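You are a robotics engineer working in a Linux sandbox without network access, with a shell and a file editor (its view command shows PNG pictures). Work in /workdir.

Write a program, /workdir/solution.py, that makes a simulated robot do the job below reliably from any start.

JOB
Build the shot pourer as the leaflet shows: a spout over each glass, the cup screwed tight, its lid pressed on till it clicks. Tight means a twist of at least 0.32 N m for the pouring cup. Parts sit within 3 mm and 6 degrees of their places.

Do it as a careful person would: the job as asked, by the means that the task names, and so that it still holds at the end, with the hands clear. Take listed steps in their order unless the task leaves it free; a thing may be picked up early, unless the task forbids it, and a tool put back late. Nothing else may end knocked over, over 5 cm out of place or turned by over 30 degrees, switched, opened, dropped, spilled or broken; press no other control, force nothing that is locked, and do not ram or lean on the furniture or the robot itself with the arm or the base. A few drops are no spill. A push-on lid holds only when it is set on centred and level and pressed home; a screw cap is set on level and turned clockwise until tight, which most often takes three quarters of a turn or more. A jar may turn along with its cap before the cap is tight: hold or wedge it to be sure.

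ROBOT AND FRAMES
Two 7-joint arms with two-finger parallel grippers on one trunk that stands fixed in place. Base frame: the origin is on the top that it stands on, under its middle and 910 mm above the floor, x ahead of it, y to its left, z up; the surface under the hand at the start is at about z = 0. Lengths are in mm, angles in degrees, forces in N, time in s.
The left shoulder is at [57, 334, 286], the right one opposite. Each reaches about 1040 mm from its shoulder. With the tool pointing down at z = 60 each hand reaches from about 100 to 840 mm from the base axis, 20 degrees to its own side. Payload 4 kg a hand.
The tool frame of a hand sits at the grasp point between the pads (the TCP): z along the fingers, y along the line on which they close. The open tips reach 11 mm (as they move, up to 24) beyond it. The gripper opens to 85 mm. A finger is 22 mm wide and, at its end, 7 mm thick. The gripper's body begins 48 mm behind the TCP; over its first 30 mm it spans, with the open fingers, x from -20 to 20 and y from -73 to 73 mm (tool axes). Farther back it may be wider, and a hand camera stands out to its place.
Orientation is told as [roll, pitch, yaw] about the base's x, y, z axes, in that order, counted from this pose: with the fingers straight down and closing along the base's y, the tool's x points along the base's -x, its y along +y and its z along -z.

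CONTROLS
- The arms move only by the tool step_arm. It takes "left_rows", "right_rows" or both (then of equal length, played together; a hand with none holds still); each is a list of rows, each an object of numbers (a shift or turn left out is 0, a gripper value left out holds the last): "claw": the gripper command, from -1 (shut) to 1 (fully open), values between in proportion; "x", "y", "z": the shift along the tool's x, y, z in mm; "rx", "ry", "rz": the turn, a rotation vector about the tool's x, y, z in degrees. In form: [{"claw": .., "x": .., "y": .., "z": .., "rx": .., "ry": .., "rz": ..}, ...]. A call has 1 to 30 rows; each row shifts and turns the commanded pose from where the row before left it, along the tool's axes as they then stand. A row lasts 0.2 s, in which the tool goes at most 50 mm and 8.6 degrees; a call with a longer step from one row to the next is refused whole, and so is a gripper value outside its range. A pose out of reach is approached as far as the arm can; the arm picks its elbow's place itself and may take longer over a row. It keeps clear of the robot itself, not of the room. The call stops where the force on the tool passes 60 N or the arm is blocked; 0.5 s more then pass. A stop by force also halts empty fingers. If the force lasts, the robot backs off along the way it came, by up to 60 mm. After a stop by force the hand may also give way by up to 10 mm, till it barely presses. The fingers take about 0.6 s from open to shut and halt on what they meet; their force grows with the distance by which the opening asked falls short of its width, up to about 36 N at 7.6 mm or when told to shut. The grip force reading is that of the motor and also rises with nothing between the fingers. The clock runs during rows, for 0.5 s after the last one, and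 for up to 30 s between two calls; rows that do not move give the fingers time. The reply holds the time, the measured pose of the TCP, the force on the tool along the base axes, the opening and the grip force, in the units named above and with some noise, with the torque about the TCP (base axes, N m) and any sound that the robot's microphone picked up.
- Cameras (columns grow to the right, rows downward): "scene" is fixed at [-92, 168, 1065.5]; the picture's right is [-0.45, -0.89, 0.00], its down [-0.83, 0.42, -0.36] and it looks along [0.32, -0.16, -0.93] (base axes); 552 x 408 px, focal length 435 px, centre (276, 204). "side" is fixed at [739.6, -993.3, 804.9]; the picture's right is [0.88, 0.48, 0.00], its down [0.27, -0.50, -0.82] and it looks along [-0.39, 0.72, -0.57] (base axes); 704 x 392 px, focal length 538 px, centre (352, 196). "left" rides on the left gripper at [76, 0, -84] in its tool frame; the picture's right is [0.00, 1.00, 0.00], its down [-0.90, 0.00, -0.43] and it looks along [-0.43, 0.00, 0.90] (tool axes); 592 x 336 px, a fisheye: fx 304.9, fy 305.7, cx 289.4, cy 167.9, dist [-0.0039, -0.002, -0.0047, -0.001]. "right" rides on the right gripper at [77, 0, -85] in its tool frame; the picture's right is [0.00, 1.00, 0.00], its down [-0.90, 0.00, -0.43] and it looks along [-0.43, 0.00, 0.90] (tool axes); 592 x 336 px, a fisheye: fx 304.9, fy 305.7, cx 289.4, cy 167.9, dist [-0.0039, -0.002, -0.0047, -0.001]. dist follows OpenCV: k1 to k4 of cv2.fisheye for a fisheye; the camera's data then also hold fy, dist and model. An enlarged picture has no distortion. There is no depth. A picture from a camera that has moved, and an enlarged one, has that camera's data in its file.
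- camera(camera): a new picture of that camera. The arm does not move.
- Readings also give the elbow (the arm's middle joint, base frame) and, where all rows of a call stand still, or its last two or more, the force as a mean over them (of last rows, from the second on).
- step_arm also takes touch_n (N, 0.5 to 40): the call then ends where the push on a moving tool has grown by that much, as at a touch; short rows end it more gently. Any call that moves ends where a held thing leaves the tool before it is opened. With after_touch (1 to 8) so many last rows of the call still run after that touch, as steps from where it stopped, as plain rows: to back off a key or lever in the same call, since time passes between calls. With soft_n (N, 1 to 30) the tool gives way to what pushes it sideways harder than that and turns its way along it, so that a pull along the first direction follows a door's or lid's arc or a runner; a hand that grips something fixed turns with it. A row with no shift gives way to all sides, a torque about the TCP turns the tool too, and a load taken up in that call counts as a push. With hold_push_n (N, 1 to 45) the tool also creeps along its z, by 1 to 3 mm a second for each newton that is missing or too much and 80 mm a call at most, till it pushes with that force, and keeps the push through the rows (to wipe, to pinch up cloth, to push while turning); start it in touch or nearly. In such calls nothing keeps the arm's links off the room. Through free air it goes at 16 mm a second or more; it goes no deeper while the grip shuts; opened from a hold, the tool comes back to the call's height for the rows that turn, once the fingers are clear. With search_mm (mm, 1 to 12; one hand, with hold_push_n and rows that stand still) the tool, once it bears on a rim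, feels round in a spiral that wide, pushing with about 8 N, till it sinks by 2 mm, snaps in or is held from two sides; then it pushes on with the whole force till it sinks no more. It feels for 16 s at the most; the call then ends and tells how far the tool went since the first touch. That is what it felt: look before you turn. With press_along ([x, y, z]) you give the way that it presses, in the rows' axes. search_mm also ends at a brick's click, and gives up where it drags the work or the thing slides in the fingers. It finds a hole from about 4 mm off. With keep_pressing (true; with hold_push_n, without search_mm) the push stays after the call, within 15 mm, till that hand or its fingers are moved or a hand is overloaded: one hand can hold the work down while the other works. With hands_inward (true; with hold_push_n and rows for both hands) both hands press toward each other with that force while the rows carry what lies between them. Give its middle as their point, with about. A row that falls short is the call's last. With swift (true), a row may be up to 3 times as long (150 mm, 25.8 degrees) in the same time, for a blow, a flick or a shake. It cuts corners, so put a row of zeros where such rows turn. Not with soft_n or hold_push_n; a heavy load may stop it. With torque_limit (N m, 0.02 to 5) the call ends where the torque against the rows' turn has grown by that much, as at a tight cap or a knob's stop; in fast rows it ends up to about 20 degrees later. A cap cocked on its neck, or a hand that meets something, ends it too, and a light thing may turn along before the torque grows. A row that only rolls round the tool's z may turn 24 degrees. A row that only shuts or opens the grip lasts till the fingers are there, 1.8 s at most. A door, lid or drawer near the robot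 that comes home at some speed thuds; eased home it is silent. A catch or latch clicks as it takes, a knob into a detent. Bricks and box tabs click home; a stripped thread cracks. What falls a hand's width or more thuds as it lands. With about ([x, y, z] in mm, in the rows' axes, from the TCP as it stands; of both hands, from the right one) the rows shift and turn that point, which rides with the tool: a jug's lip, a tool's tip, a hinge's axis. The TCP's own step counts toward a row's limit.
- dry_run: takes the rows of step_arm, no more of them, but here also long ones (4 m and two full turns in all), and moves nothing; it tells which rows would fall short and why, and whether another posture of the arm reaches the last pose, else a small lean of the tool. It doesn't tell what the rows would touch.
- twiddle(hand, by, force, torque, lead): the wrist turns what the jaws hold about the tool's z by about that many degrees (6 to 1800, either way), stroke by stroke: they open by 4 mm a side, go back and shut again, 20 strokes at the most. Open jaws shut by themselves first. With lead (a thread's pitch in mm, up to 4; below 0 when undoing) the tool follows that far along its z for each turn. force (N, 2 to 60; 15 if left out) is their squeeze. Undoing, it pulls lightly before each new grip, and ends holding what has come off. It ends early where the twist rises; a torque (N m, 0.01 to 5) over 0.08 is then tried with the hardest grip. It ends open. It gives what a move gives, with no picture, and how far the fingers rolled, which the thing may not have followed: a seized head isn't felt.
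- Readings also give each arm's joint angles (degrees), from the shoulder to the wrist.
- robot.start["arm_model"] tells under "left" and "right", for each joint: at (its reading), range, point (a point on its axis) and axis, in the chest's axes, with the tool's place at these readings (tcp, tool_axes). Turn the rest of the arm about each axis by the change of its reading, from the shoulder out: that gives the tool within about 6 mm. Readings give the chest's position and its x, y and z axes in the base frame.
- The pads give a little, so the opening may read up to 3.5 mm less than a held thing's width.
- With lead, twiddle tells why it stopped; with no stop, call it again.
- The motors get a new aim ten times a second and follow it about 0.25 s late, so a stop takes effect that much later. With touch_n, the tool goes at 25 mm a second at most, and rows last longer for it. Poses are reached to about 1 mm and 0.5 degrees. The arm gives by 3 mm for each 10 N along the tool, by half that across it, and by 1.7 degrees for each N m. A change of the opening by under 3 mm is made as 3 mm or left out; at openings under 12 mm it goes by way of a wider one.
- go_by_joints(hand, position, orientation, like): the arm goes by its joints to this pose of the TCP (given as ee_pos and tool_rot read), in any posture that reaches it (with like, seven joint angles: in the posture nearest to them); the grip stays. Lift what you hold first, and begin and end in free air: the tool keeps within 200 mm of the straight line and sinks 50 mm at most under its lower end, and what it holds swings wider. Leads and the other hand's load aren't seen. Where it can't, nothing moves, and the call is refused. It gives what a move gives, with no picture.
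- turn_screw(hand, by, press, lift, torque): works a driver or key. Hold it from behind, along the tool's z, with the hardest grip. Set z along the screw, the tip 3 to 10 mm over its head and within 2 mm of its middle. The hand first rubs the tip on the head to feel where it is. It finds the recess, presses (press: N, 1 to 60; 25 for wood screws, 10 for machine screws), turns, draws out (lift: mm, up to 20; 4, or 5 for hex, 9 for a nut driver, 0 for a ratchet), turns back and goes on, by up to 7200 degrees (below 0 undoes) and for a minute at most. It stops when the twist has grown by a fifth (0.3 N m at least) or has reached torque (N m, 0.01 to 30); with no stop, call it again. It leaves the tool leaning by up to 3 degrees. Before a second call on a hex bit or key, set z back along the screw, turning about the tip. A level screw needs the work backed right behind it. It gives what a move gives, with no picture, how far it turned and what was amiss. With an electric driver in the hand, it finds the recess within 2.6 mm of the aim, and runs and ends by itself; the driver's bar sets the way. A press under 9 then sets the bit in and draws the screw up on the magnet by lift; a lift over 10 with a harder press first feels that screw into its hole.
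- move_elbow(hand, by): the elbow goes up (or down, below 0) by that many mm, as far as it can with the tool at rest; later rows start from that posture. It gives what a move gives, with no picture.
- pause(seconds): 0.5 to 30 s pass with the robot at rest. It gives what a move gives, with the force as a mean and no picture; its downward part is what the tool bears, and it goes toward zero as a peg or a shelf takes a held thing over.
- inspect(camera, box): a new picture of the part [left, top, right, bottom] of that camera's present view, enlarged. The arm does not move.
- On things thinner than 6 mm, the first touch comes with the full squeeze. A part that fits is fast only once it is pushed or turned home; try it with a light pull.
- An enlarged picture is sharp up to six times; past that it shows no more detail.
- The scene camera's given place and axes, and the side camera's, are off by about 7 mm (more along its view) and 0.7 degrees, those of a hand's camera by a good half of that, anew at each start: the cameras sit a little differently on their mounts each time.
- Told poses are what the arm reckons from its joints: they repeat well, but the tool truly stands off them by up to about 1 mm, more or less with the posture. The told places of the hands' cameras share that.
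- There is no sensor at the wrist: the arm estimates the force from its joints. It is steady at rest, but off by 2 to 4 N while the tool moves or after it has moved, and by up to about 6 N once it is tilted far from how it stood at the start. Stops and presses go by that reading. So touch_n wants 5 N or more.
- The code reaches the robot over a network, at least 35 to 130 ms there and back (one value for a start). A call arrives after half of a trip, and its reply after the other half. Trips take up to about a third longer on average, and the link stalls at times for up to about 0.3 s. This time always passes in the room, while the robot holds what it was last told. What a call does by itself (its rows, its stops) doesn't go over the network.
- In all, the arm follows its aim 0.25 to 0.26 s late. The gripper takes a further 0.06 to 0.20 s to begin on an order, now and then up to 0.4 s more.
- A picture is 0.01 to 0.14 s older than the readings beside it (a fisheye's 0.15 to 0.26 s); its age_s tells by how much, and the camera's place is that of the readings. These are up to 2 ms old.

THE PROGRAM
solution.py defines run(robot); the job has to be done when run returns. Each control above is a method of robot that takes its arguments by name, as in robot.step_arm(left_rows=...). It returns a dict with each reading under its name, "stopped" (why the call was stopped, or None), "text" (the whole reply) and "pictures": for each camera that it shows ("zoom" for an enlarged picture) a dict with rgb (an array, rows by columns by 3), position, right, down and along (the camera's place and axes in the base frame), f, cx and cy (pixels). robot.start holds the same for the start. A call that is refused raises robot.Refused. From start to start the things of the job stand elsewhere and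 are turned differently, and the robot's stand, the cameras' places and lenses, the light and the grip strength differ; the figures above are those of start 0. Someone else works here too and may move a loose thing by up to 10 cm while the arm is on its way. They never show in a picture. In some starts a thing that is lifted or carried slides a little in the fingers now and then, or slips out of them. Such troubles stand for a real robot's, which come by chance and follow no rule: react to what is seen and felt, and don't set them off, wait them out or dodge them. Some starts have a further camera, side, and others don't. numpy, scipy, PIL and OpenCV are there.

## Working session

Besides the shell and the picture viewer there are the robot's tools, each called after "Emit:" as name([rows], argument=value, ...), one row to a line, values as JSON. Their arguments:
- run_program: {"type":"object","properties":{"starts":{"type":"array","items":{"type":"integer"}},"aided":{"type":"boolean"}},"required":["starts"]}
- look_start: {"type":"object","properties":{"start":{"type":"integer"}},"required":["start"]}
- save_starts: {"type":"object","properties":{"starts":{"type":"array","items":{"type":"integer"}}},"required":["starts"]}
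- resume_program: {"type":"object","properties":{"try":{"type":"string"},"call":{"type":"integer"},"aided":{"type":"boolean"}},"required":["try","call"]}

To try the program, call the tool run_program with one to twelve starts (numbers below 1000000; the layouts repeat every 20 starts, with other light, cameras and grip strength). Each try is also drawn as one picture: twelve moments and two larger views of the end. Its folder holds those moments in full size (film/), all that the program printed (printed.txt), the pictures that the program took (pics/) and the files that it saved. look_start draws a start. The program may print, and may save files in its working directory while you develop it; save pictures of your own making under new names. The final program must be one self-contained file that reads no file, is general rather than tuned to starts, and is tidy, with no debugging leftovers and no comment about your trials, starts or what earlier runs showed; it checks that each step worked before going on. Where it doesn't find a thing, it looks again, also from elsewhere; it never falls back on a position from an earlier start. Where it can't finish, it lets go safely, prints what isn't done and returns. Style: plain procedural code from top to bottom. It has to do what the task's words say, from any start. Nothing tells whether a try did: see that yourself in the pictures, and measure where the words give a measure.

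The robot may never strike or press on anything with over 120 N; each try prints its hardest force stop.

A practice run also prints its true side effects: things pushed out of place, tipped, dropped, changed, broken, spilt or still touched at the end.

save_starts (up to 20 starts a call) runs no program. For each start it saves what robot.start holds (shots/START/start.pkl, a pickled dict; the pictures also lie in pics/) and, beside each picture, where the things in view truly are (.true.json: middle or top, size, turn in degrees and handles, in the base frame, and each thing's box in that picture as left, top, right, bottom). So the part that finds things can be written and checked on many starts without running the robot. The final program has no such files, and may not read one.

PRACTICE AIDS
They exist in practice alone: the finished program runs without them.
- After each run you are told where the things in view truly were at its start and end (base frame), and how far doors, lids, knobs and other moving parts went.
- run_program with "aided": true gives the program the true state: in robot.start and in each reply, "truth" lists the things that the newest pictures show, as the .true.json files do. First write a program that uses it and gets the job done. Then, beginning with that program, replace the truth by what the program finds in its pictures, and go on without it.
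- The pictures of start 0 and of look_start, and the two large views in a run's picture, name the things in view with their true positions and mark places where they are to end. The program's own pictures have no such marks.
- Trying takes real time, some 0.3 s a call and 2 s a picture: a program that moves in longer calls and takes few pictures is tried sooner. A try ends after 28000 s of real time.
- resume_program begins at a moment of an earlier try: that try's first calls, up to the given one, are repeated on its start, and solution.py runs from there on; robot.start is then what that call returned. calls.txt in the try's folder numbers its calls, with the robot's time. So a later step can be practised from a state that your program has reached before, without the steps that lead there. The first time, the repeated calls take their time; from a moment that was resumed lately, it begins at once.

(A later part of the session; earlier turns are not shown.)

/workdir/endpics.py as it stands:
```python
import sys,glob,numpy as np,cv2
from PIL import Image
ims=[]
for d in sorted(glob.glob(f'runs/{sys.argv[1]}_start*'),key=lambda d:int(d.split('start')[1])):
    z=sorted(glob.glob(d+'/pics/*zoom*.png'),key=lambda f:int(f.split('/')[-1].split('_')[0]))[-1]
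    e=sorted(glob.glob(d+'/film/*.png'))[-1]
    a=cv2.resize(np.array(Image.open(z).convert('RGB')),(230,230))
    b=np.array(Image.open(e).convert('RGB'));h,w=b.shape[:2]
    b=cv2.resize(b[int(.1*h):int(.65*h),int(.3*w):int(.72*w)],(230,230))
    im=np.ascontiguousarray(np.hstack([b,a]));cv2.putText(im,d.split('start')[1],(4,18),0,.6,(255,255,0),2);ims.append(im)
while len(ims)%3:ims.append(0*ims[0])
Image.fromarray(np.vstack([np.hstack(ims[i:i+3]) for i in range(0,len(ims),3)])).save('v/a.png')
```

View /workdir/v/a.png

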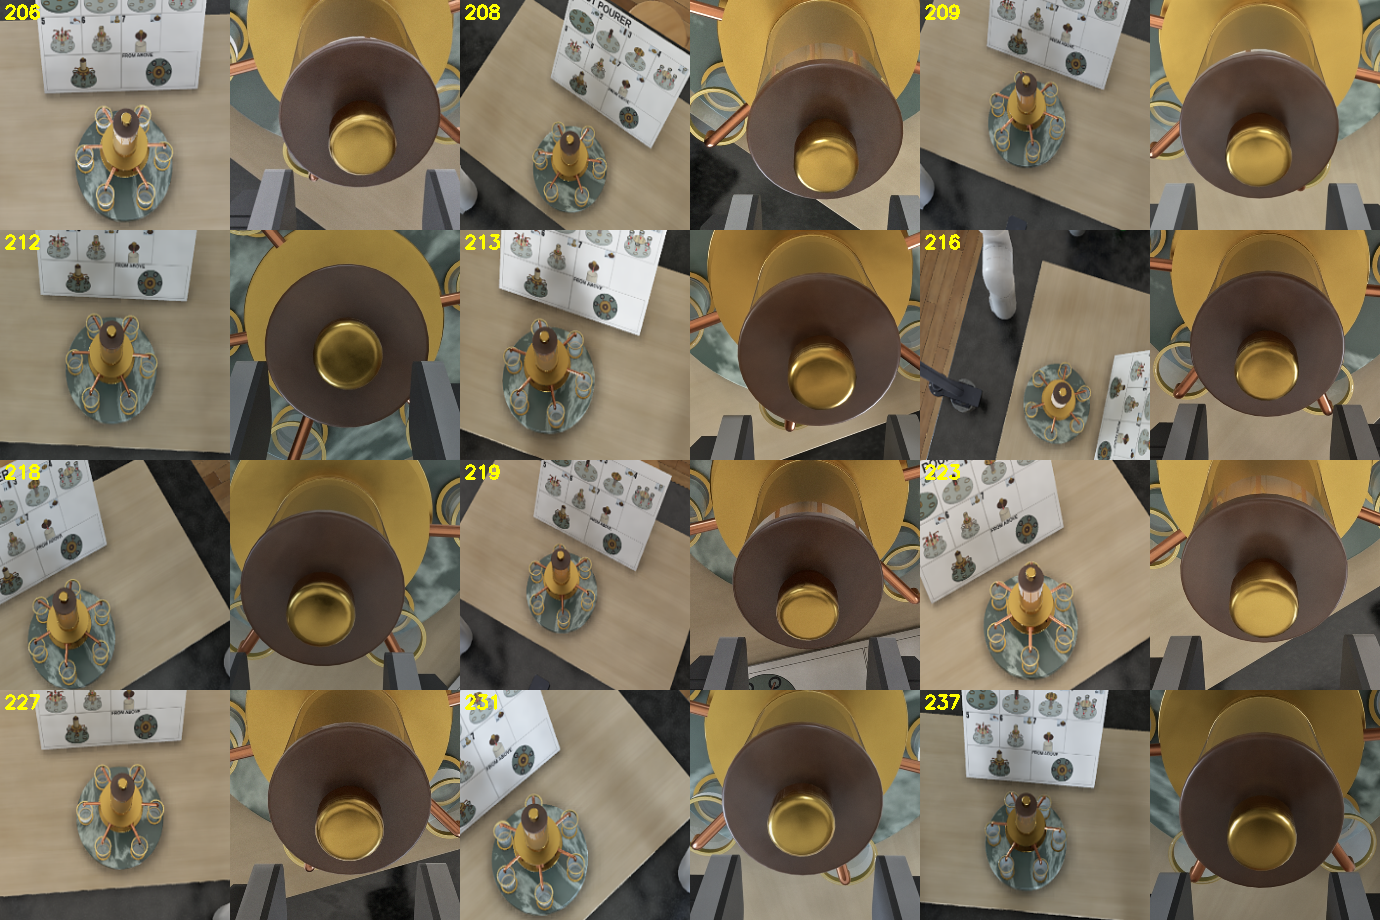

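Emit:
run_program(starts=[340,341,342,344,345,350,354,355,363,367,370,374])

```text
start 340: the program ran to its end; ended at 992 s after 626 calls; force stops 0; side effects: none; picture: runs/031_start340/film.png
truly, at the start (base frame, mm): marble base middle [339.0, 20.0, 29.0], turned -90.0 degrees; walnut column middle [530.0, 349.0, 47.0], turned 139.0 degrees; brass hub middle [304.0, 395.0, 35.0], turned -90.0 degrees; shot glass middle [172.0, 137.0, 37.0], turned 107.0 degrees; copper spout middle [169.0, 0.0, 15.0], turned 31.0 degrees; shot glass middle [279.0, 211.0, 37.0], turned 107.0 degrees; copper spout middle [290.0, -376.0, 19.0], turned -40.0 degrees; shot glass middle [407.0, 406.0, 37.0], turned -109.0 degrees; copper spout middle [179.0, -156.0, 19.0], turned -51.0 degrees; shot glass middle [533.0, 287.0, 37.0], turned -101.0 degrees; copper spout middle [194.0, -317.0, 19.0], turned 101.0 degrees; shot glass middle [355.0, 196.0, 37.0], turned -79.0 degrees; copper spout middle [294.0, -205.0, 19.0], turned -157.0 degrees; shot glass middle [455.0, 282.0, 37.0], turned -156.0 degrees; copper spout middle [368.0, -375.0, 19.0], turned -123.0 degrees; pouring cup middle [430.0, -196.0, 57.0], turned 82.0 degrees
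truly, at the end (base frame, mm): marble base middle [340.0, 20.0, 29.0], turned -90.0 degrees; walnut column middle [340.0, 20.0, 66.0], turned 148.0 degrees; brass hub middle [340.0, 20.0, 113.0], turned -91.0 degrees; shot glass middle [255.0, 70.0, 57.0], turned 167.0 degrees; copper spout middle [398.0, -15.0, 118.0], turned -30.0 degrees; shot glass middle [339.0, 120.0, 57.0], turned 46.0 degrees; copper spout middle [281.0, 55.0, 118.0], turned 150.0 degrees; shot glass middle [426.0, 70.0, 57.0], turned 9.0 degrees; copper spout middle [399.0, 54.0, 118.0], turned 31.0 degrees; shot glass middle [341.0, -78.0, 57.0], turned -101.0 degrees; copper spout middle [340.0, 88.0, 118.0], turned 90.0 degrees; shot glass middle [256.0, -30.0, 57.0], turned 104.0 degrees; copper spout middle [280.0, -14.0, 118.0], turned -150.0 degrees; shot glass middle [425.0, -28.0, 57.0], turned -51.0 degrees; copper spout middle [338.0, -48.0, 118.0], turned -91.0 degrees; pouring cup middle [339.0, 20.0, 176.0], turned -54.0 degrees
The shot pourer is built.

start 341: the program ran to its end; ended at 936 s after 607 calls; force stops 0; side effects: none; picture: runs/031_start341/film.png
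truly, at the start (base frame, mm): marble base middle [339.0, 70.0, 29.0], turned -90.0 degrees; walnut column middle [485.0, 247.0, 47.0], turned -113.0 degrees; brass hub middle [304.0, 445.0, 35.0], turned -90.0 degrees; shot glass middle [178.0, 260.0, 37.0], turned 28.0 degrees; copper spout middle [175.0, -258.0, 15.0], turned -3.0 degrees; shot glass middle [269.0, 244.0, 37.0], turned -8.0 degrees; copper spout middle [157.0, -67.0, 16.0], turned 131.0 degrees; shot glass middle [332.0, 236.0, 37.0], turned 2.0 degrees; copper spout middle [150.0, 24.0, 7.0], turned -85.0 degrees; shot glass middle [334.0, 329.0, 37.0], turned -90.0 degrees; copper spout middle [209.0, -152.0, 19.0], turned -47.0 degrees; shot glass middle [416.0, 398.0, 37.0], turned 170.0 degrees; copper spout middle [288.0, -139.0, 19.0], turned 149.0 degrees; shot glass middle [499.0, 333.0, 37.0], turned -147.0 degrees; copper spout middle [295.0, -329.0, 19.0], turned -116.0 degrees; pouring cup middle [519.0, -223.0, 57.0], turned -84.0 degrees
truly, at the end (base frame, mm): marble base middle [339.0, 70.0, 29.0], turned -90.0 degrees; walnut column middle [340.0, 70.0, 66.0], turned -93.0 degrees; brass hub middle [339.0, 70.0, 113.0], turned -91.0 degrees; shot glass middle [339.0, 168.0, 57.0], turned 27.0 degrees; copper spout middle [280.0, 37.0, 118.0], turned -150.0 degrees; shot glass middle [254.0, 119.0, 57.0], turned 52.0 degrees; copper spout middle [281.0, 105.0, 118.0], turned 150.0 degrees; shot glass middle [425.0, 21.0, 57.0], turned -43.0 degrees; copper spout middle [340.0, 138.0, 118.0], turned 90.0 degrees; shot glass middle [339.0, -28.0, 57.0], turned -61.0 degrees; copper spout middle [399.0, 104.0, 118.0], turned 30.0 degrees; shot glass middle [254.0, 22.0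, 57.0], turned 57.0 degrees; copper spout middle [338.0, 2.0, 118.0], turned -90.0 degrees; shot glass middle [424.0, 119.0, 57.0], turned -57.0 degrees; copper spout middle [398.0, 36.0, 118.0], turned -30.0 degrees; pouring cup middle [339.0, 70.0, 176.0], turned -101.0 degrees
The shot pourer is built.

start 342: the program ran to its end; ended at 1266 s after 800 calls; force stops 0; side effects: none; picture: runs/031_start342/film.png
truly, at the start (base frame, mm): marble base middle [339.0, 20.0, 29.0], turned -90.0 degrees; walnut column middle [512.0, 305.0, 47.0], turned 77.0 degrees; brass hub middle [298.0, 413.0, 35.0], turned 83.0 degrees; shot glass middle [198.0, 235.0, 37.0], turned 32.0 degrees; copper spout middle [135.0, 58.0, 15.0], turned 163.0 degrees; shot glass middle [99.0, 155.0, 28.0], turned -39.0 degrees; copper spout middle [161.0, -184.0, 15.0], turned 63.0 degrees; shot glass middle [315.0, 212.0, 37.0], turned -13.0 degrees; copper spout middle [276.0, -281.0, 19.0], turned 122.0 degrees; shot glass middle [453.0, 346.0, 37.0], turned 167.0 degrees; copper spout middle [204.0, -282.0, 19.0], turned 56.0 degrees; shot glass middle [374.0, 301.0, 37.0], turned -1.0 degrees; copper spout middle [510.0, -294.0, 19.0], turned -2.0 degrees; shot glass middle [493.0, 412.0, 37.0], turned -81.0 degrees; copper spout middle [342.0, -261.0, 19.0], turned 85.0 degrees; pouring cup middle [450.0, -205.0, 57.0], turned -90.0 degrees
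truly, at the end (base frame, mm): marble base middle [340.0, 20.0, 29.0], turned -90.0 degrees; walnut column middle [339.0, 20.0, 66.0], turned 88.0 degrees; brass hub middle [339.0, 20.0, 113.0], turned -30.0 degrees; shot glass middle [340.0, -78.0, 57.0], turned -148.0 degrees; copper spout middle [281.0, 55.0, 118.0], turned 151.0 degrees; shot glass middle [341.0, 119.0, 57.0], turned -40.0 degrees; copper spout middle [399.0, 54.0, 118.0], turned 30.0 degrees; shot glass middle [426.0, 69.0, 57.0], turned 166.0 degrees; copper spout middle [340.0, 88.0, 118.0], turned 90.0 degrees; shot glass middle [425.0, -30.0, 57.0], turned -104.0 degrees; copper spout middle [280.0, -13.0, 118.0], turned -150.0 degrees; shot glass middle [255.0, -30.0, 57.0], turned -178.0 degrees; copper spout middle [398.0, -14.0, 118.0], turned -29.0 degrees; shot glass middle [254.0, 70.0, 57.0], turned 113.0 degrees; copper spout middle [339.0, -48.0, 118.0], turned -90.0 degrees; pouring cup middle [339.0, 20.0, 176.0], turned -89.0 degrees
Trouble with the spout: the right hand did not get where it was sent (stopped in row 5 (right hand): the held thing left the tool; the commanded pose is now the measured one)
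Trouble with the spout: no hand can get hold of it
Trouble with the spout: the left hand has no way to its work
The shot pourer is built.

start 344: the program ran to its end; ended at 1036 s after 689 calls; force stops 0; side effects: none; picture: runs/031_start344/film.png
truly, at the start (base frame, mm): marble base middle [339.0, 70.0, 29.0], turned -90.0 degrees; walnut column middle [475.0, 318.0, 47.0], turned 154.0 degrees; brass hub middle [339.0, 383.0, 35.0], turned -83.0 degrees; shot glass middle [276.0, 253.0, 37.0], turned -94.0 degrees; copper spout middle [172.0, -241.0, 16.0], turned -128.0 degrees; shot glass middle [183.0, 336.0, 37.0], turned -117.0 degrees; copper spout middle [235.0, -174.0, 19.0], turned 84.0 degrees; shot glass middle [334.0, 253.0, 37.0], turned -90.0 degrees; copper spout middle [173.0, 106.0, 19.0], turned 67.0 degrees; shot glass middle [407.0, 518.0, 37.0], turned -5.0 degrees; copper spout middle [130.0, -136.0, 7.0], turned 129.0 degrees; shot glass middle [414.0, 253.0, 37.0], turned -90.0 degrees; copper spout middle [430.0, -367.0, 19.0], turned 2.0 degrees; shot glass middle [480.0, 390.0, 37.0], turned -141.0 degrees; copper spout middle [322.0, -151.0, 19.0], turned -172.0 degrees; pouring cup middle [450.0, -155.0, 57.0], turned -90.0 degrees
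truly, at the end (base frame, mm): marble base middle [339.0, 70.0, 29.0], turned -90.0 degrees; walnut column middle [340.0, 70.0, 66.0], turned 149.0 degrees; brass hub middle [340.0, 70.0, 113.0], turned -90.0 degrees; shot glass middle [255.0, 120.0, 57.0], turned -33.0 degrees; copper spout middle [281.0, 36.0, 118.0], turned -150.0 degrees; shot glass middle [341.0, 169.0, 57.0], turned -71.0 degrees; copper spout middle [398.0, 105.0, 118.0], turned 30.0 degrees; shot glass middle [426.0, 120.0, 57.0], turned -45.0 degrees; copper spout middle [399.0, 37.0, 118.0], turned -30.0 degrees; shot glass middle [340.0, -29.0, 57.0], turned -126.0 degrees; copper spout middle [340.0, 138.0, 118.0], turned 90.0 degrees; shot glass middle [426.0, 20.0, 57.0], turned 16.0 degrees; copper spout middle [281.0, 104.0, 118.0], turned 150.0 degrees; shot glass middle [255.0, 21.0, 57.0], turned -171.0 degrees; copper spout middle [340.0, 3.0, 118.0], turned -90.0 degrees; pouring cup middle [340.0, 70.0, 176.0], turned -1.0 degrees
Trouble with the spout: the right hand did not get where it was sent (stopped in row 6 (right hand): the held thing left the tool; the commanded pose is now the measured one)
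The shot pourer is built.

start 345: the program ran to its end; ended at 948 s after 630 calls; force stops 0; side effects: none; picture: runs/031_start345/film.png
truly, at the start (base frame, mm): marble base middle [339.0, 20.0, 29.0], turned -90.0 degrees; walnut column middle [440.0, 457.0, 47.0], turned -70.0 degrees; brass hub middle [304.0, 395.0, 35.0], turned -90.0 degrees; shot glass middle [179.0, 284.0, 37.0], turned -67.0 degrees; copper spout middle [177.0, -207.0, 19.0], turned 76.0 degrees; shot glass middle [96.0, 22.0, 28.0], turned -174.0 degrees; copper spout middle [260.0, -166.0, 19.0], turned -176.0 degrees; shot glass middle [370.0, 216.0, 37.0], turned -78.0 degrees; copper spout middle [155.0, -344.0, 16.0], turned -142.0 degrees; shot glass middle [452.0, 210.0, 37.0], turned 159.0 degrees; copper spout middle [177.0, -26.0, 19.0], turned 65.0 degrees; shot glass middle [499.0, 327.0, 37.0], turned -53.0 degrees; copper spout middle [312.0, -247.0, 19.0], turned 162.0 degrees; shot glass middle [397.0, 294.0, 37.0], turned 77.0 degrees; copper spout middle [456.0, -163.0, 19.0], turned 35.0 degrees; pouring cup middle [535.0, -313.0, 57.0], turned -95.0 degrees
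truly, at the end (base frame, mm): marble base middle [339.0, 20.0, 29.0], turned -90.0 degrees; walnut column middle [340.0, 20.0, 66.0], turned -91.0 degrees; brass hub middle [340.0, 21.0, 113.0], turned -152.0 degrees; shot glass middle [254.0, 70.0, 57.0], turned 52.0 degrees; copper spout middle [400.0, 53.0, 118.0], turned 28.0 degrees; shot glass middle [338.0, 119.0, 57.0], turned -115.0 degrees; copper spout middle [338.0, -47.0, 118.0], turned -91.0 degrees; shot glass middle [425.0, 70.0, 57.0], turned 102.0 degrees; copper spout middle [282.0, 56.0, 118.0], turned 149.0 degrees; shot glass middle [425.0, -28.0, 57.0], turned 99.0 degrees; copper spout middle [342.0, 89.0, 118.0], turned 88.0 degrees; shot glass middle [340.0, -77.0, 57.0], turned -19.0 degrees; copper spout middle [280.0, -12.0, 118.0], turned -151.0 degrees; shot glass middle [254.0, -29.0, 57.0], turned -44.0 degrees; copper spout middle [398.0, -15.0, 118.0], turned -31.0 degrees; pouring cup middle [340.0, 21.0, 176.0], turned 161.0 degrees
Trouble with the spout: the left hand did not get where it was sent (stopped in row 20 (left hand): the held thing left the tool; the commanded pose is now the measured one)
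Trouble with the spout: the left hand did not get where it was sent (stopped in row 9 (left hand): the held thing left the tool; the commanded pose is now the measured one)
The shot pourer is built.

start 350: the program ran to its end; ended at 1027 s after 665 calls; force stops 0; side effects: none; picture: runs/031_start350/film.png
truly, at the start (base frame, mm): marble base middle [340.0, -80.0, 29.0], turned -90.0 degrees; walnut column middle [429.0, 220.0, 47.0], turned 151.0 degrees; brass hub middle [304.0, 335.0, 35.0], turned -67.0 degrees; shot glass middle [206.0, 81.0, 37.0], turned -91.0 degrees; copper spout middle [256.0, -494.0, 19.0], turned -96.0 degrees; shot glass middle [246.0, 140.0, 37.0], turned 85.0 degrees; copper spout middle [172.0, -286.0, 15.0], turned 30.0 degrees; shot glass middle [334.0, 103.0, 37.0], turned -90.0 degrees; copper spout middle [169.0, -424.0, 16.0], turned 148.0 degrees; shot glass middle [363.0, 194.0, 37.0], turned 75.0 degrees; copper spout middle [307.0, -276.0, 19.0], turned 10.0 degrees; shot glass middle [442.0, 108.0, 37.0], turned -42.0 degrees; copper spout middle [492.0, -85.0, 19.0], turned 88.0 degrees; shot glass middle [513.0, 221.0, 37.0], turned 62.0 degrees; copper spout middle [319.0, -500.0, 19.0], turned -44.0 degrees; pouring cup middle [450.0, -305.0, 57.0], turned -90.0 degrees
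truly, at the end (base frame, mm): marble base middle [340.0, -80.0, 29.0], turned -90.0 degrees; walnut column middle [340.0, -80.0, 66.0], turned -92.0 degrees; brass hub middle [339.0, -80.0, 113.0], turned -31.0 degrees; shot glass middle [340.0, 17.0, 57.0], turned 150.0 degrees; copper spout middle [339.0, -148.0, 118.0], turned -90.0 degrees; shot glass middle [339.0, -179.0, 57.0], turned -65.0 degrees; copper spout middle [280.0, -113.0, 118.0], turned -150.0 degrees; shot glass middle [423.0, -129.0, 57.0], turned 45.0 degrees; copper spout middle [399.0, -47.0, 118.0], turned 30.0 degrees; shot glass middle [424.0, -32.0, 57.0], turned -165.0 degrees; copper spout middle [280.0, -46.0, 118.0], turned 150.0 degrees; shot glass middle [254.0, -129.0, 57.0], turned -161.0 degrees; copper spout middle [340.0, -12.0, 118.0], turned 90.0 degrees; shot glass middle [255.0, -32.0, 57.0], turned -178.0 degrees; copper spout middle [398.0, -114.0, 118.0], turned -30.0 degrees; pouring cup middle [339.0, -80.0, 176.0], turned -107.0 degrees
The shot pourer is built.

start 354: the program ran to its end; ended at 952 s after 612 calls; force stops 0; side effects: none; picture: runs/031_start354/film.png
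truly, at the start (base frame, mm): marble base middle [356.0, -73.0, 29.0], turned 98.0 degrees; walnut column middle [405.0, 250.0, 47.0], turned -120.0 degrees; brass hub middle [389.0, 351.0, 35.0], turned 6.0 degrees; shot glass middle [270.0, 225.0, 37.0], turned 117.0 degrees; copper spout middle [168.0, -202.0, 16.0], turned -143.0 degrees; shot glass middle [98.0, 100.0, 19.0], turned 84.0 degrees; copper spout middle [202.0, -458.0, 19.0], turned -123.0 degrees; shot glass middle [342.0, 144.0, 37.0], turned 8.0 degrees; copper spout middle [148.0, -328.0, 15.0], turned 130.0 degrees; shot glass middle [510.0, 263.0, 37.0], turned 130.0 degrees; copper spout middle [292.0, -327.0, 19.0], turned -60.0 degrees; shot glass middle [452.0, 127.0, 37.0], turned -163.0 degrees; copper spout middle [441.0, -449.0, 19.0], turned -146.0 degrees; shot glass middle [541.0, 173.0, 37.0], turned 69.0 degrees; copper spout middle [347.0, -384.0, 19.0], turned -90.0 degrees; pouring cup middle [450.0, -305.0, 57.0], turned -90.0 degrees
truly, at the end (base frame, mm): marble base middle [356.0, -73.0, 29.0], turned 98.0 degrees; walnut column middle [356.0, -73.0, 66.0], turned -85.0 degrees; brass hub middle [356.0, -73.0, 113.0], turned -23.0 degrees; shot glass middle [341.0, 24.0, 57.0], turned 124.0 degrees; copper spout middle [419.0, -99.0, 118.0], turned -22.0 degrees; shot glass middle [369.0, -169.0, 57.0], turned 118.0 degrees; copper spout middle [348.0, -5.0, 118.0], turned 97.0 degrees; shot glass middle [265.0, -35.0, 57.0], turned 135.0 degrees; copper spout middle [301.0, -114.0, 118.0], turned -143.0 degrees; shot glass middle [447.0, -110.0, 57.0], turned 17.0 degrees; copper spout middle [411.0, -32.0, 118.0], turned 37.0 degrees; shot glass middle [433.0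, -13.0, 57.0], turned -51.0 degrees; copper spout middle [364.0, -140.0, 118.0], turned -82.0 degrees; shot glass middle [278.0, -132.0, 57.0], turned 16.0 degrees; copper spout middle [293.0, -46.0, 118.0], turned 158.0 degrees; pouring cup middle [356.0, -73.0, 176.0], turned 126.0 degrees
The shot pourer is built.

start 355: the program ran to its end; ended at 1042 s after 692 calls; force stops 0; side effects: none; picture: runs/031_start355/film.png
truly, at the start (base frame, mm): marble base middle [340.0, -30.0, 29.0], turned -90.0 degrees; walnut column middle [299.0, 246.0, 47.0], turned -83.0 degrees; brass hub middle [298.0, 409.0, 35.0], turned -173.0 degrees; shot glass middle [201.0, 170.0, 37.0], turned 42.0 degrees; copper spout middle [262.0, -324.0, 19.0], turned -104.0 degrees; shot glass middle [99.0, 100.0, 19.0], turned -80.0 degrees; copper spout middle [286.0, -235.0, 19.0], turned 103.0 degrees; shot glass middle [370.0, 241.0, 37.0], turned 135.0 degrees; copper spout middle [135.0, -72.0, 7.0], turned -117.0 degrees; shot glass middle [506.0, 225.0, 37.0], turned -1.0 degrees; copper spout middle [265.0, -426.0, 19.0], turned -104.0 degrees; shot glass middle [522.0, 323.0, 37.0], turned -161.0 degrees; copper spout middle [382.0, 119.0, 19.0], turned 177.0 degrees; shot glass middle [449.0, 376.0, 37.0], turned -71.0 degrees; copper spout middle [359.0, -365.0, 19.0], turned -19.0 degrees; pouring cup middle [450.0, -255.0, 57.0], turned -90.0 degrees
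truly, at the end (base frame, mm): marble base middle [340.0, -30.0, 29.0], turned -90.0 degrees; walnut column middle [340.0, -30.0, 66.0], turned -31.0 degrees; brass hub middle [340.0, -30.0, 113.0], turned 90.0 degrees; shot glass middle [341.0, 67.0, 57.0], turned 41.0 degrees; copper spout middle [340.0, -97.0, 118.0], turned -90.0 degrees; shot glass middle [339.0, -129.0, 57.0], turned 59.0 degrees; copper spout middle [399.0, 4.0, 118.0], turned 30.0 degrees; shot glass middle [425.0, -80.0, 57.0], turned 73.0 degrees; copper spout middle [399.0, -63.0, 118.0], turned -30.0 degrees; shot glass middle [425.0, 19.0, 57.0], turned 114.0 degrees; copper spout middle [281.0, -64.0, 118.0], turned -150.0 degrees; shot glass middle [255.0, -80.0, 57.0], turned 80.0 degrees; copper spout middle [340.0, 38.0, 118.0], turned 90.0 degrees; shot glass middle [255.0, 19.0, 57.0], turned -161.0 degrees; copper spout middle [281.0, 4.0, 118.0], turned 150.0 degrees; pouring cup middle [340.0, -30.0, 176.0], turned -34.0 degrees
Trouble with the spout: the left hand did not get where it was sent (stopped in row 4 (left hand): the held thing left the tool; the commanded pose is now the measured one)
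The shot pourer is built.

start 363: the program ran to its end; ended at 1192 s after 771 calls; force stops 0; side effects: none; picture: runs/031_start363/film.png
truly, at the start (base frame, mm): marble base middle [340.0, -30.0, 29.0], turned -90.0 degrees; walnut column middle [400.0, 387.0, 47.0], turned 75.0 degrees; brass hub middle [304.0, 345.0, 35.0], turned -90.0 degrees; shot glass middle [171.0, -51.0, 37.0], turned -116.0 degrees; copper spout middle [107.0, -169.0, 10.0], turned -107.0 degrees; shot glass middle [97.0, 191.0, 19.0], turned 104.0 degrees; copper spout middle [241.0, -227.0, 19.0], turned 1.0 degrees; shot glass middle [422.0, 222.0, 37.0], turned 139.0 degrees; copper spout middle [172.0, -335.0, 13.0], turned -20.0 degrees; shot glass middle [405.0, 311.0, 37.0], turned -86.0 degrees; copper spout middle [280.0, -443.0, 19.0], turned -85.0 degrees; shot glass middle [438.0, 150.0, 37.0], turned -90.0 degrees; copper spout middle [403.0, -453.0, 19.0], turned -41.0 degrees; shot glass middle [526.0, 290.0, 37.0], turned -140.0 degrees; copper spout middle [526.0, -385.0, 19.0], turned -51.0 degrees; pouring cup middle [450.0, -255.0, 57.0], turned -90.0 degrees
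truly, at the end (base frame, mm): marble base middle [340.0, -30.0, 29.0], turned -90.0 degrees; walnut column middle [340.0, -30.0, 66.0], turned -31.0 degrees; brass hub middle [340.0, -29.0, 113.0], turned -91.0 degrees; shot glass middle [425.0, -77.0, 57.0], turned 125.0 degrees; copper spout middle [339.0, -97.0, 118.0], turned -91.0 degrees; shot glass middle [339.0, 70.0, 57.0], turned 53.0 degrees; copper spout middle [341.0, 39.0, 118.0], turned 89.0 degrees; shot glass middle [254.0, 19.0, 57.0], turned -90.0 degrees; copper spout middle [281.0, -62.0, 118.0], turned -151.0 degrees; shot glass middle [341.0, -128.0, 57.0], turned -41.0 degrees; copper spout middle [399.0, -63.0, 118.0], turned -30.0 degrees; shot glass middle [425.0, 21.0, 57.0], turned -14.0 degrees; copper spout middle [281.0, 5.0, 118.0], turned 149.0 degrees; shot glass middle [254.0, -79.0, 57.0], turned 157.0 degrees; copper spout middle [399.0, 4.0, 118.0], turned 29.0 degrees; pouring cup middle [340.0, -29.0, 176.0], turned 152.0 degrees
Trouble with the hub: the left hand did not get where it was sent (stopped in row 4 (left hand): the held thing left the tool; the commanded pose is now the measured one)
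Trouble with the glass: the left hand has no way to its work
Trouble with the spout: the right hand did not get where it was sent (None)
The shot pourer is built.

start 367: the program ran to its end; ended at 1392 s after 869 calls; force stops 0; side effects: none; picture: runs/031_start367/film.png
truly, at the start (base frame, mm): marble base middle [331.0, -42.0, 29.0], turned 87.0 degrees; walnut column middle [346.0, 140.0, 47.0], turned 87.0 degrees; brass hub middle [341.0, 351.0, 35.0], turned 3.0 degrees; shot glass middle [230.0, 268.0, 37.0], turned 137.0 degrees; copper spout middle [145.0, -30.0, 7.0], turned 70.0 degrees; shot glass middle [97.0, 200.0, 19.0], turned -89.0 degrees; copper spout middle [200.0, -389.0, 19.0], turned 101.0 degrees; shot glass middle [427.0, 150.0, 37.0], turned -112.0 degrees; copper spout middle [258.0, -422.0, 19.0], turned 64.0 degrees; shot glass middle [334.0, 229.0, 37.0], turned -90.0 degrees; copper spout middle [145.0, -281.0, 7.0], turned 99.0 degrees; shot glass middle [520.0, 289.0, 37.0], turned 176.0 degrees; copper spout middle [347.0, -232.0, 19.0], turned -176.0 degrees; shot glass middle [467.0, 386.0, 37.0], turned 67.0 degrees; copper spout middle [332.0, -460.0, 16.0], turned -99.0 degrees; pouring cup middle [450.0, -255.0, 57.0], turned -90.0 degrees
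truly, at the end (base frame, mm): marble base middle [331.0, -42.0, 29.0], turned 87.0 degrees; walnut column middle [331.0, -42.0, 66.0], turned 84.0 degrees; brass hub middle [331.0, -42.0, 113.0], turned 86.0 degrees; shot glass middle [334.0, 57.0, 57.0], turned 135.0 degrees; copper spout middle [270.0, -72.0, 118.0], turned -154.0 degrees; shot glass middle [327.0, -138.0, 57.0], turned 16.0 degrees; copper spout middle [335.0, 26.0, 118.0], turned 86.0 degrees; shot glass middle [244.0, -87.0, 57.0], turned 61.0 degrees; copper spout middle [392.0, -12.0, 118.0], turned 26.0 degrees; shot glass middle [418.0, 4.0, 57.0], turned -93.0 degrees; copper spout middle [326.0, -109.0, 118.0], turned -94.0 degrees; shot glass middle [414.0, -95.0, 57.0], turned -82.0 degrees; copper spout middle [388.0, -79.0, 118.0], turned -34.0 degrees; shot glass middle [248.0, 12.0, 57.0], turned -96.0 degrees; copper spout middle [274.0, -4.0, 118.0], turned 146.0 degrees; pouring cup middle [331.0, -42.0, 176.0], turned 177.0 degrees
Trouble with the spout: the left hand did not get where it was sent (stopped in row 4 (left hand): the held thing left the tool; the commanded pose is now the measured one)
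Trouble with the spout: the fingers met something on their way
The shot pourer is built.

start 370: the program ran to its end; ended at 1098 s after 704 calls; force stops 0; side effects: none; picture: runs/031_start370/film.png
truly, at the start (base frame, mm): marble base middle [340.0, -80.0, 29.0], turned -90.0 degrees; walnut column middle [429.0, 220.0, 47.0], turned 151.0 degrees; brass hub middle [304.0, 335.0, 35.0], turned -67.0 degrees; shot glass middle [206.0, 81.0, 37.0], turned -91.0 degrees; copper spout middle [256.0, -494.0, 19.0], turned -96.0 degrees; shot glass middle [246.0, 140.0, 37.0], turned 85.0 degrees; copper spout middle [172.0, -286.0, 15.0], turned 30.0 degrees; shot glass middle [334.0, 103.0, 37.0], turned -90.0 degrees; copper spout middle [169.0, -424.0, 16.0], turned 148.0 degrees; shot glass middle [363.0, 194.0, 37.0], turned 75.0 degrees; copper spout middle [307.0, -276.0, 19.0], turned 10.0 degrees; shot glass middle [442.0, 108.0, 37.0], turned -42.0 degrees; copper spout middle [492.0, -85.0, 19.0], turned 88.0 degrees; shot glass middle [513.0, 221.0, 37.0], turned 62.0 degrees; copper spout middle [319.0, -500.0, 19.0], turned -44.0 degrees; pouring cup middle [450.0, -305.0, 57.0], turned -90.0 degrees
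truly, at the end (base frame, mm): marble base middle [340.0, -80.0, 29.0], turned -90.0 degrees; walnut column middle [340.0, -80.0, 66.0], turned -92.0 degrees; brass hub middle [340.0, -80.0, 113.0], turned -150.0 degrees; shot glass middle [255.0, -128.0, 57.0], turned -76.0 degrees; copper spout middle [339.0, -148.0, 118.0], turned -90.0 degrees; shot glass middle [339.0, -178.0, 57.0], turned -64.0 degrees; copper spout middle [399.0, -46.0, 118.0], turned 31.0 degrees; shot glass middle [254.0, -30.0, 57.0], turned 30.0 degrees; copper spout middle [280.0, -113.0, 118.0], turned -150.0 degrees; shot glass middle [423.0, -31.0, 57.0], turned -165.0 degrees; copper spout middle [281.0, -45.0, 118.0], turned 150.0 degrees; shot glass middle [424.0, -129.0, 57.0], turned 77.0 degrees; copper spout middle [340.0, -12.0, 118.0], turned 90.0 degrees; shot glass middle [339.0, 18.0, 57.0], turned -179.0 degrees; copper spout middle [398.0, -114.0, 118.0], turned -30.0 degrees; pouring cup middle [340.0, -80.0, 176.0], turned 120.0 degrees
The shot pourer is built.

start 374: the program ran to its end; ended at 1062 s after 641 calls; force stops 0; side effects: none; picture: runs/031_start374/film.png
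truly, at the start (base frame, mm): marble base middle [356.0, -73.0, 29.0], turned 98.0 degrees; walnut column middle [405.0, 250.0, 47.0], turned -120.0 degrees; brass hub middle [389.0, 351.0, 35.0], turned 6.0 degrees; shot glass middle [270.0, 225.0, 37.0], turned 117.0 degrees; copper spout middle [168.0, -202.0, 16.0], turned -143.0 degrees; shot glass middle [98.0, 100.0, 19.0], turned 84.0 degrees; copper spout middle [202.0, -458.0, 19.0], turned -123.0 degrees; shot glass middle [342.0, 144.0, 37.0], turned 8.0 degrees; copper spout middle [148.0, -328.0, 15.0], turned 130.0 degrees; shot glass middle [510.0, 263.0, 37.0], turned 130.0 degrees; copper spout middle [292.0, -327.0, 19.0], turned -60.0 degrees; shot glass middle [452.0, 127.0, 37.0], turned -163.0 degrees; copper spout middle [441.0, -449.0, 19.0], turned -146.0 degrees; shot glass middle [541.0, 173.0, 37.0], turned 69.0 degrees; copper spout middle [347.0, -384.0, 19.0], turned -90.0 degrees; pouring cup middle [450.0, -305.0, 57.0], turned -90.0 degrees
truly, at the end (base frame, mm): marble base middle [356.0, -73.0, 29.0], turned 98.0 degrees; walnut column middle [356.0, -73.0, 66.0], turned -25.0 degrees; brass hub middle [356.0, -72.0, 113.0], turned -143.0 degrees; shot glass middle [368.0, -171.0, 57.0], turned -57.0 degrees; copper spout middle [410.0, -31.0, 118.0], turned 38.0 degrees; shot glass middle [344.0, 24.0, 57.0], turned -31.0 degrees; copper spout middle [302.0, -114.0, 118.0], turned -142.0 degrees; shot glass middle [446.0, -111.0, 57.0], turned 152.0 degrees; copper spout middle [348.0, -5.0, 118.0], turned 98.0 degrees; shot glass middle [265.0, -36.0, 57.0], turned -117.0 degrees; copper spout middle [419.0, -99.0, 118.0], turned -22.0 degrees; shot glass middle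 [433.0, -14.0, 57.0], turned 25.0 degrees; copper spout middle [365.0, -140.0, 118.0], turned -82.0 degrees; shot glass middle [277.0, -133.0, 57.0], turned 17.0 degrees; copper spout middle [293.0, -46.0, 118.0], turned 158.0 degrees; pouring cup middle [356.0, -72.0, 176.0], turned -99.0 degrees
Trouble with the glass: the right hand did not get where it was sent (None)
The shot pourer is built.
```

```bash
cd /workdir && md5sum solution.py final.py && md5sum runs/03[01]_start*/solution.py | cut -d' ' -f1 | sort | uniq -c && python endpics.py 031
echo "--- troubles by kind"; cat runs/03[01]_start*/printed.txt | grep Trouble | sed -E 's/stopped in row [0-9]+ \((left|right) hand\): //; s/(left|right) hand/hand/; s/; the commanded.*//' | sort | uniq -c | sort -rn
echo "--- tries with a slip"; grep -l "left the tool" runs/03[01]_start*/printed.txt | wc -l; grep -c "left the tool" runs/03[01]_start*/printed.txt | grep -v ':0'
echo "--- last lines"; for f in runs/03[01]_start*/printed.txt; do tail -n1 $f; done | sort | uniq -c
echo "--- layouts"; ls -d runs/03[01]_start* | sed 's/.*start//' | awk '{print $1%20}' | sort -nu | tr '\n' ' '; echo; grep -nE '^(import|from) ' solution.py; grep -cE 'open\(|pickle|truth|trace' solution.py
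```

```text
250a3a58f3d2ebee81717d46045c5601  solution.py
250a3a58f3d2ebee81717d46045c5601  final.py
     24 250a3a58f3d2ebee81717d46045c5601
--- troubles by kind
      8 Trouble with the spout: the hand did not get where it was sent (the held thing left the tool
      3 Trouble with the glass: the hand has no way to its work
      3 Trouble with the cup: the hand did not get where it was sent (the held thing left the tool
      2 Trouble with the spout: the hand did not get where it was sent (None)
      1 Trouble with the spout: the hand has no way to its work
      1 Trouble with the spout: the fingers met something on their way
      1 Trouble with the spout: the fingers did not close on it
      1 Trouble with the spout: no hand can get hold of it
      1 Trouble with the spout: it is out of reach
      1 Trouble with the hub: the hand did not get where it was sent (the held thing left the tool
      1 Trouble with the glass: the hand did not get where it was sent (None)
      1 Trouble with the glass: it is no longer where it was
--- tries with a slip
9
runs/030_start218/printed.txt:3
runs/030_start223/printed.txt:1
runs/030_start231/printed.txt:1
runs/031_start342/printed.txt:1
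runs/031_start344/printed.txt:1
runs/031_start345/printed.txt:2
runs/031_start355/printed.txt:1
runs/031_start363/printed.txt:1
runs/031_start367/printed.txt:1
--- last lines
     24 The shot pourer is built.
--- layouts
0 1 2 3 4 5 6 7 8 9 10 11 12 13 14 15 16 17 18 19 
7:import functools
9:import cv2
10:import numpy as np
11:from scipy.optimize import least_squares
12:from scipy.spatial.transform import Rotation
0
```

View /workdir/v/a.png

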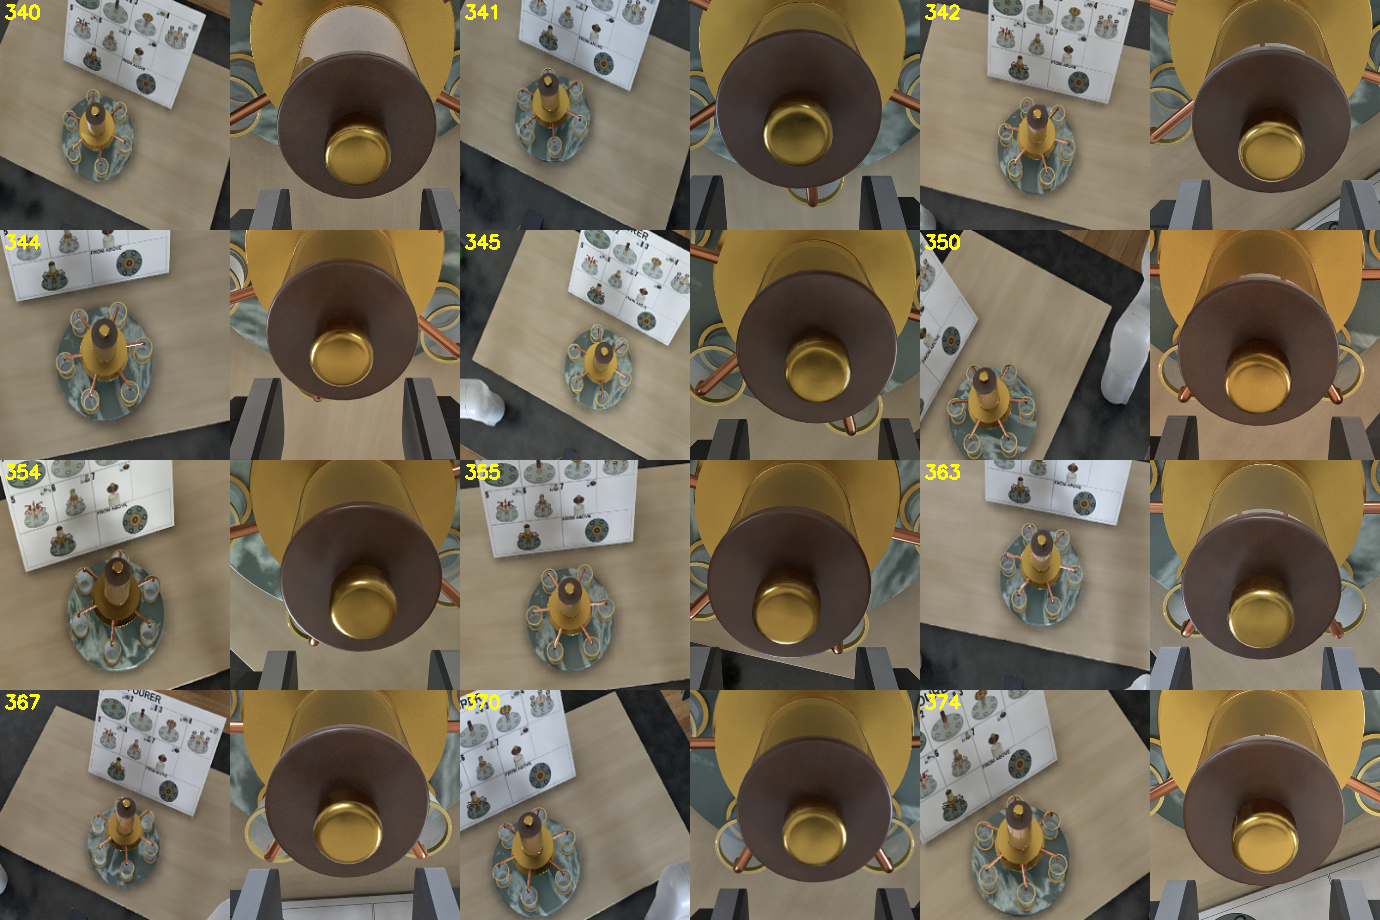

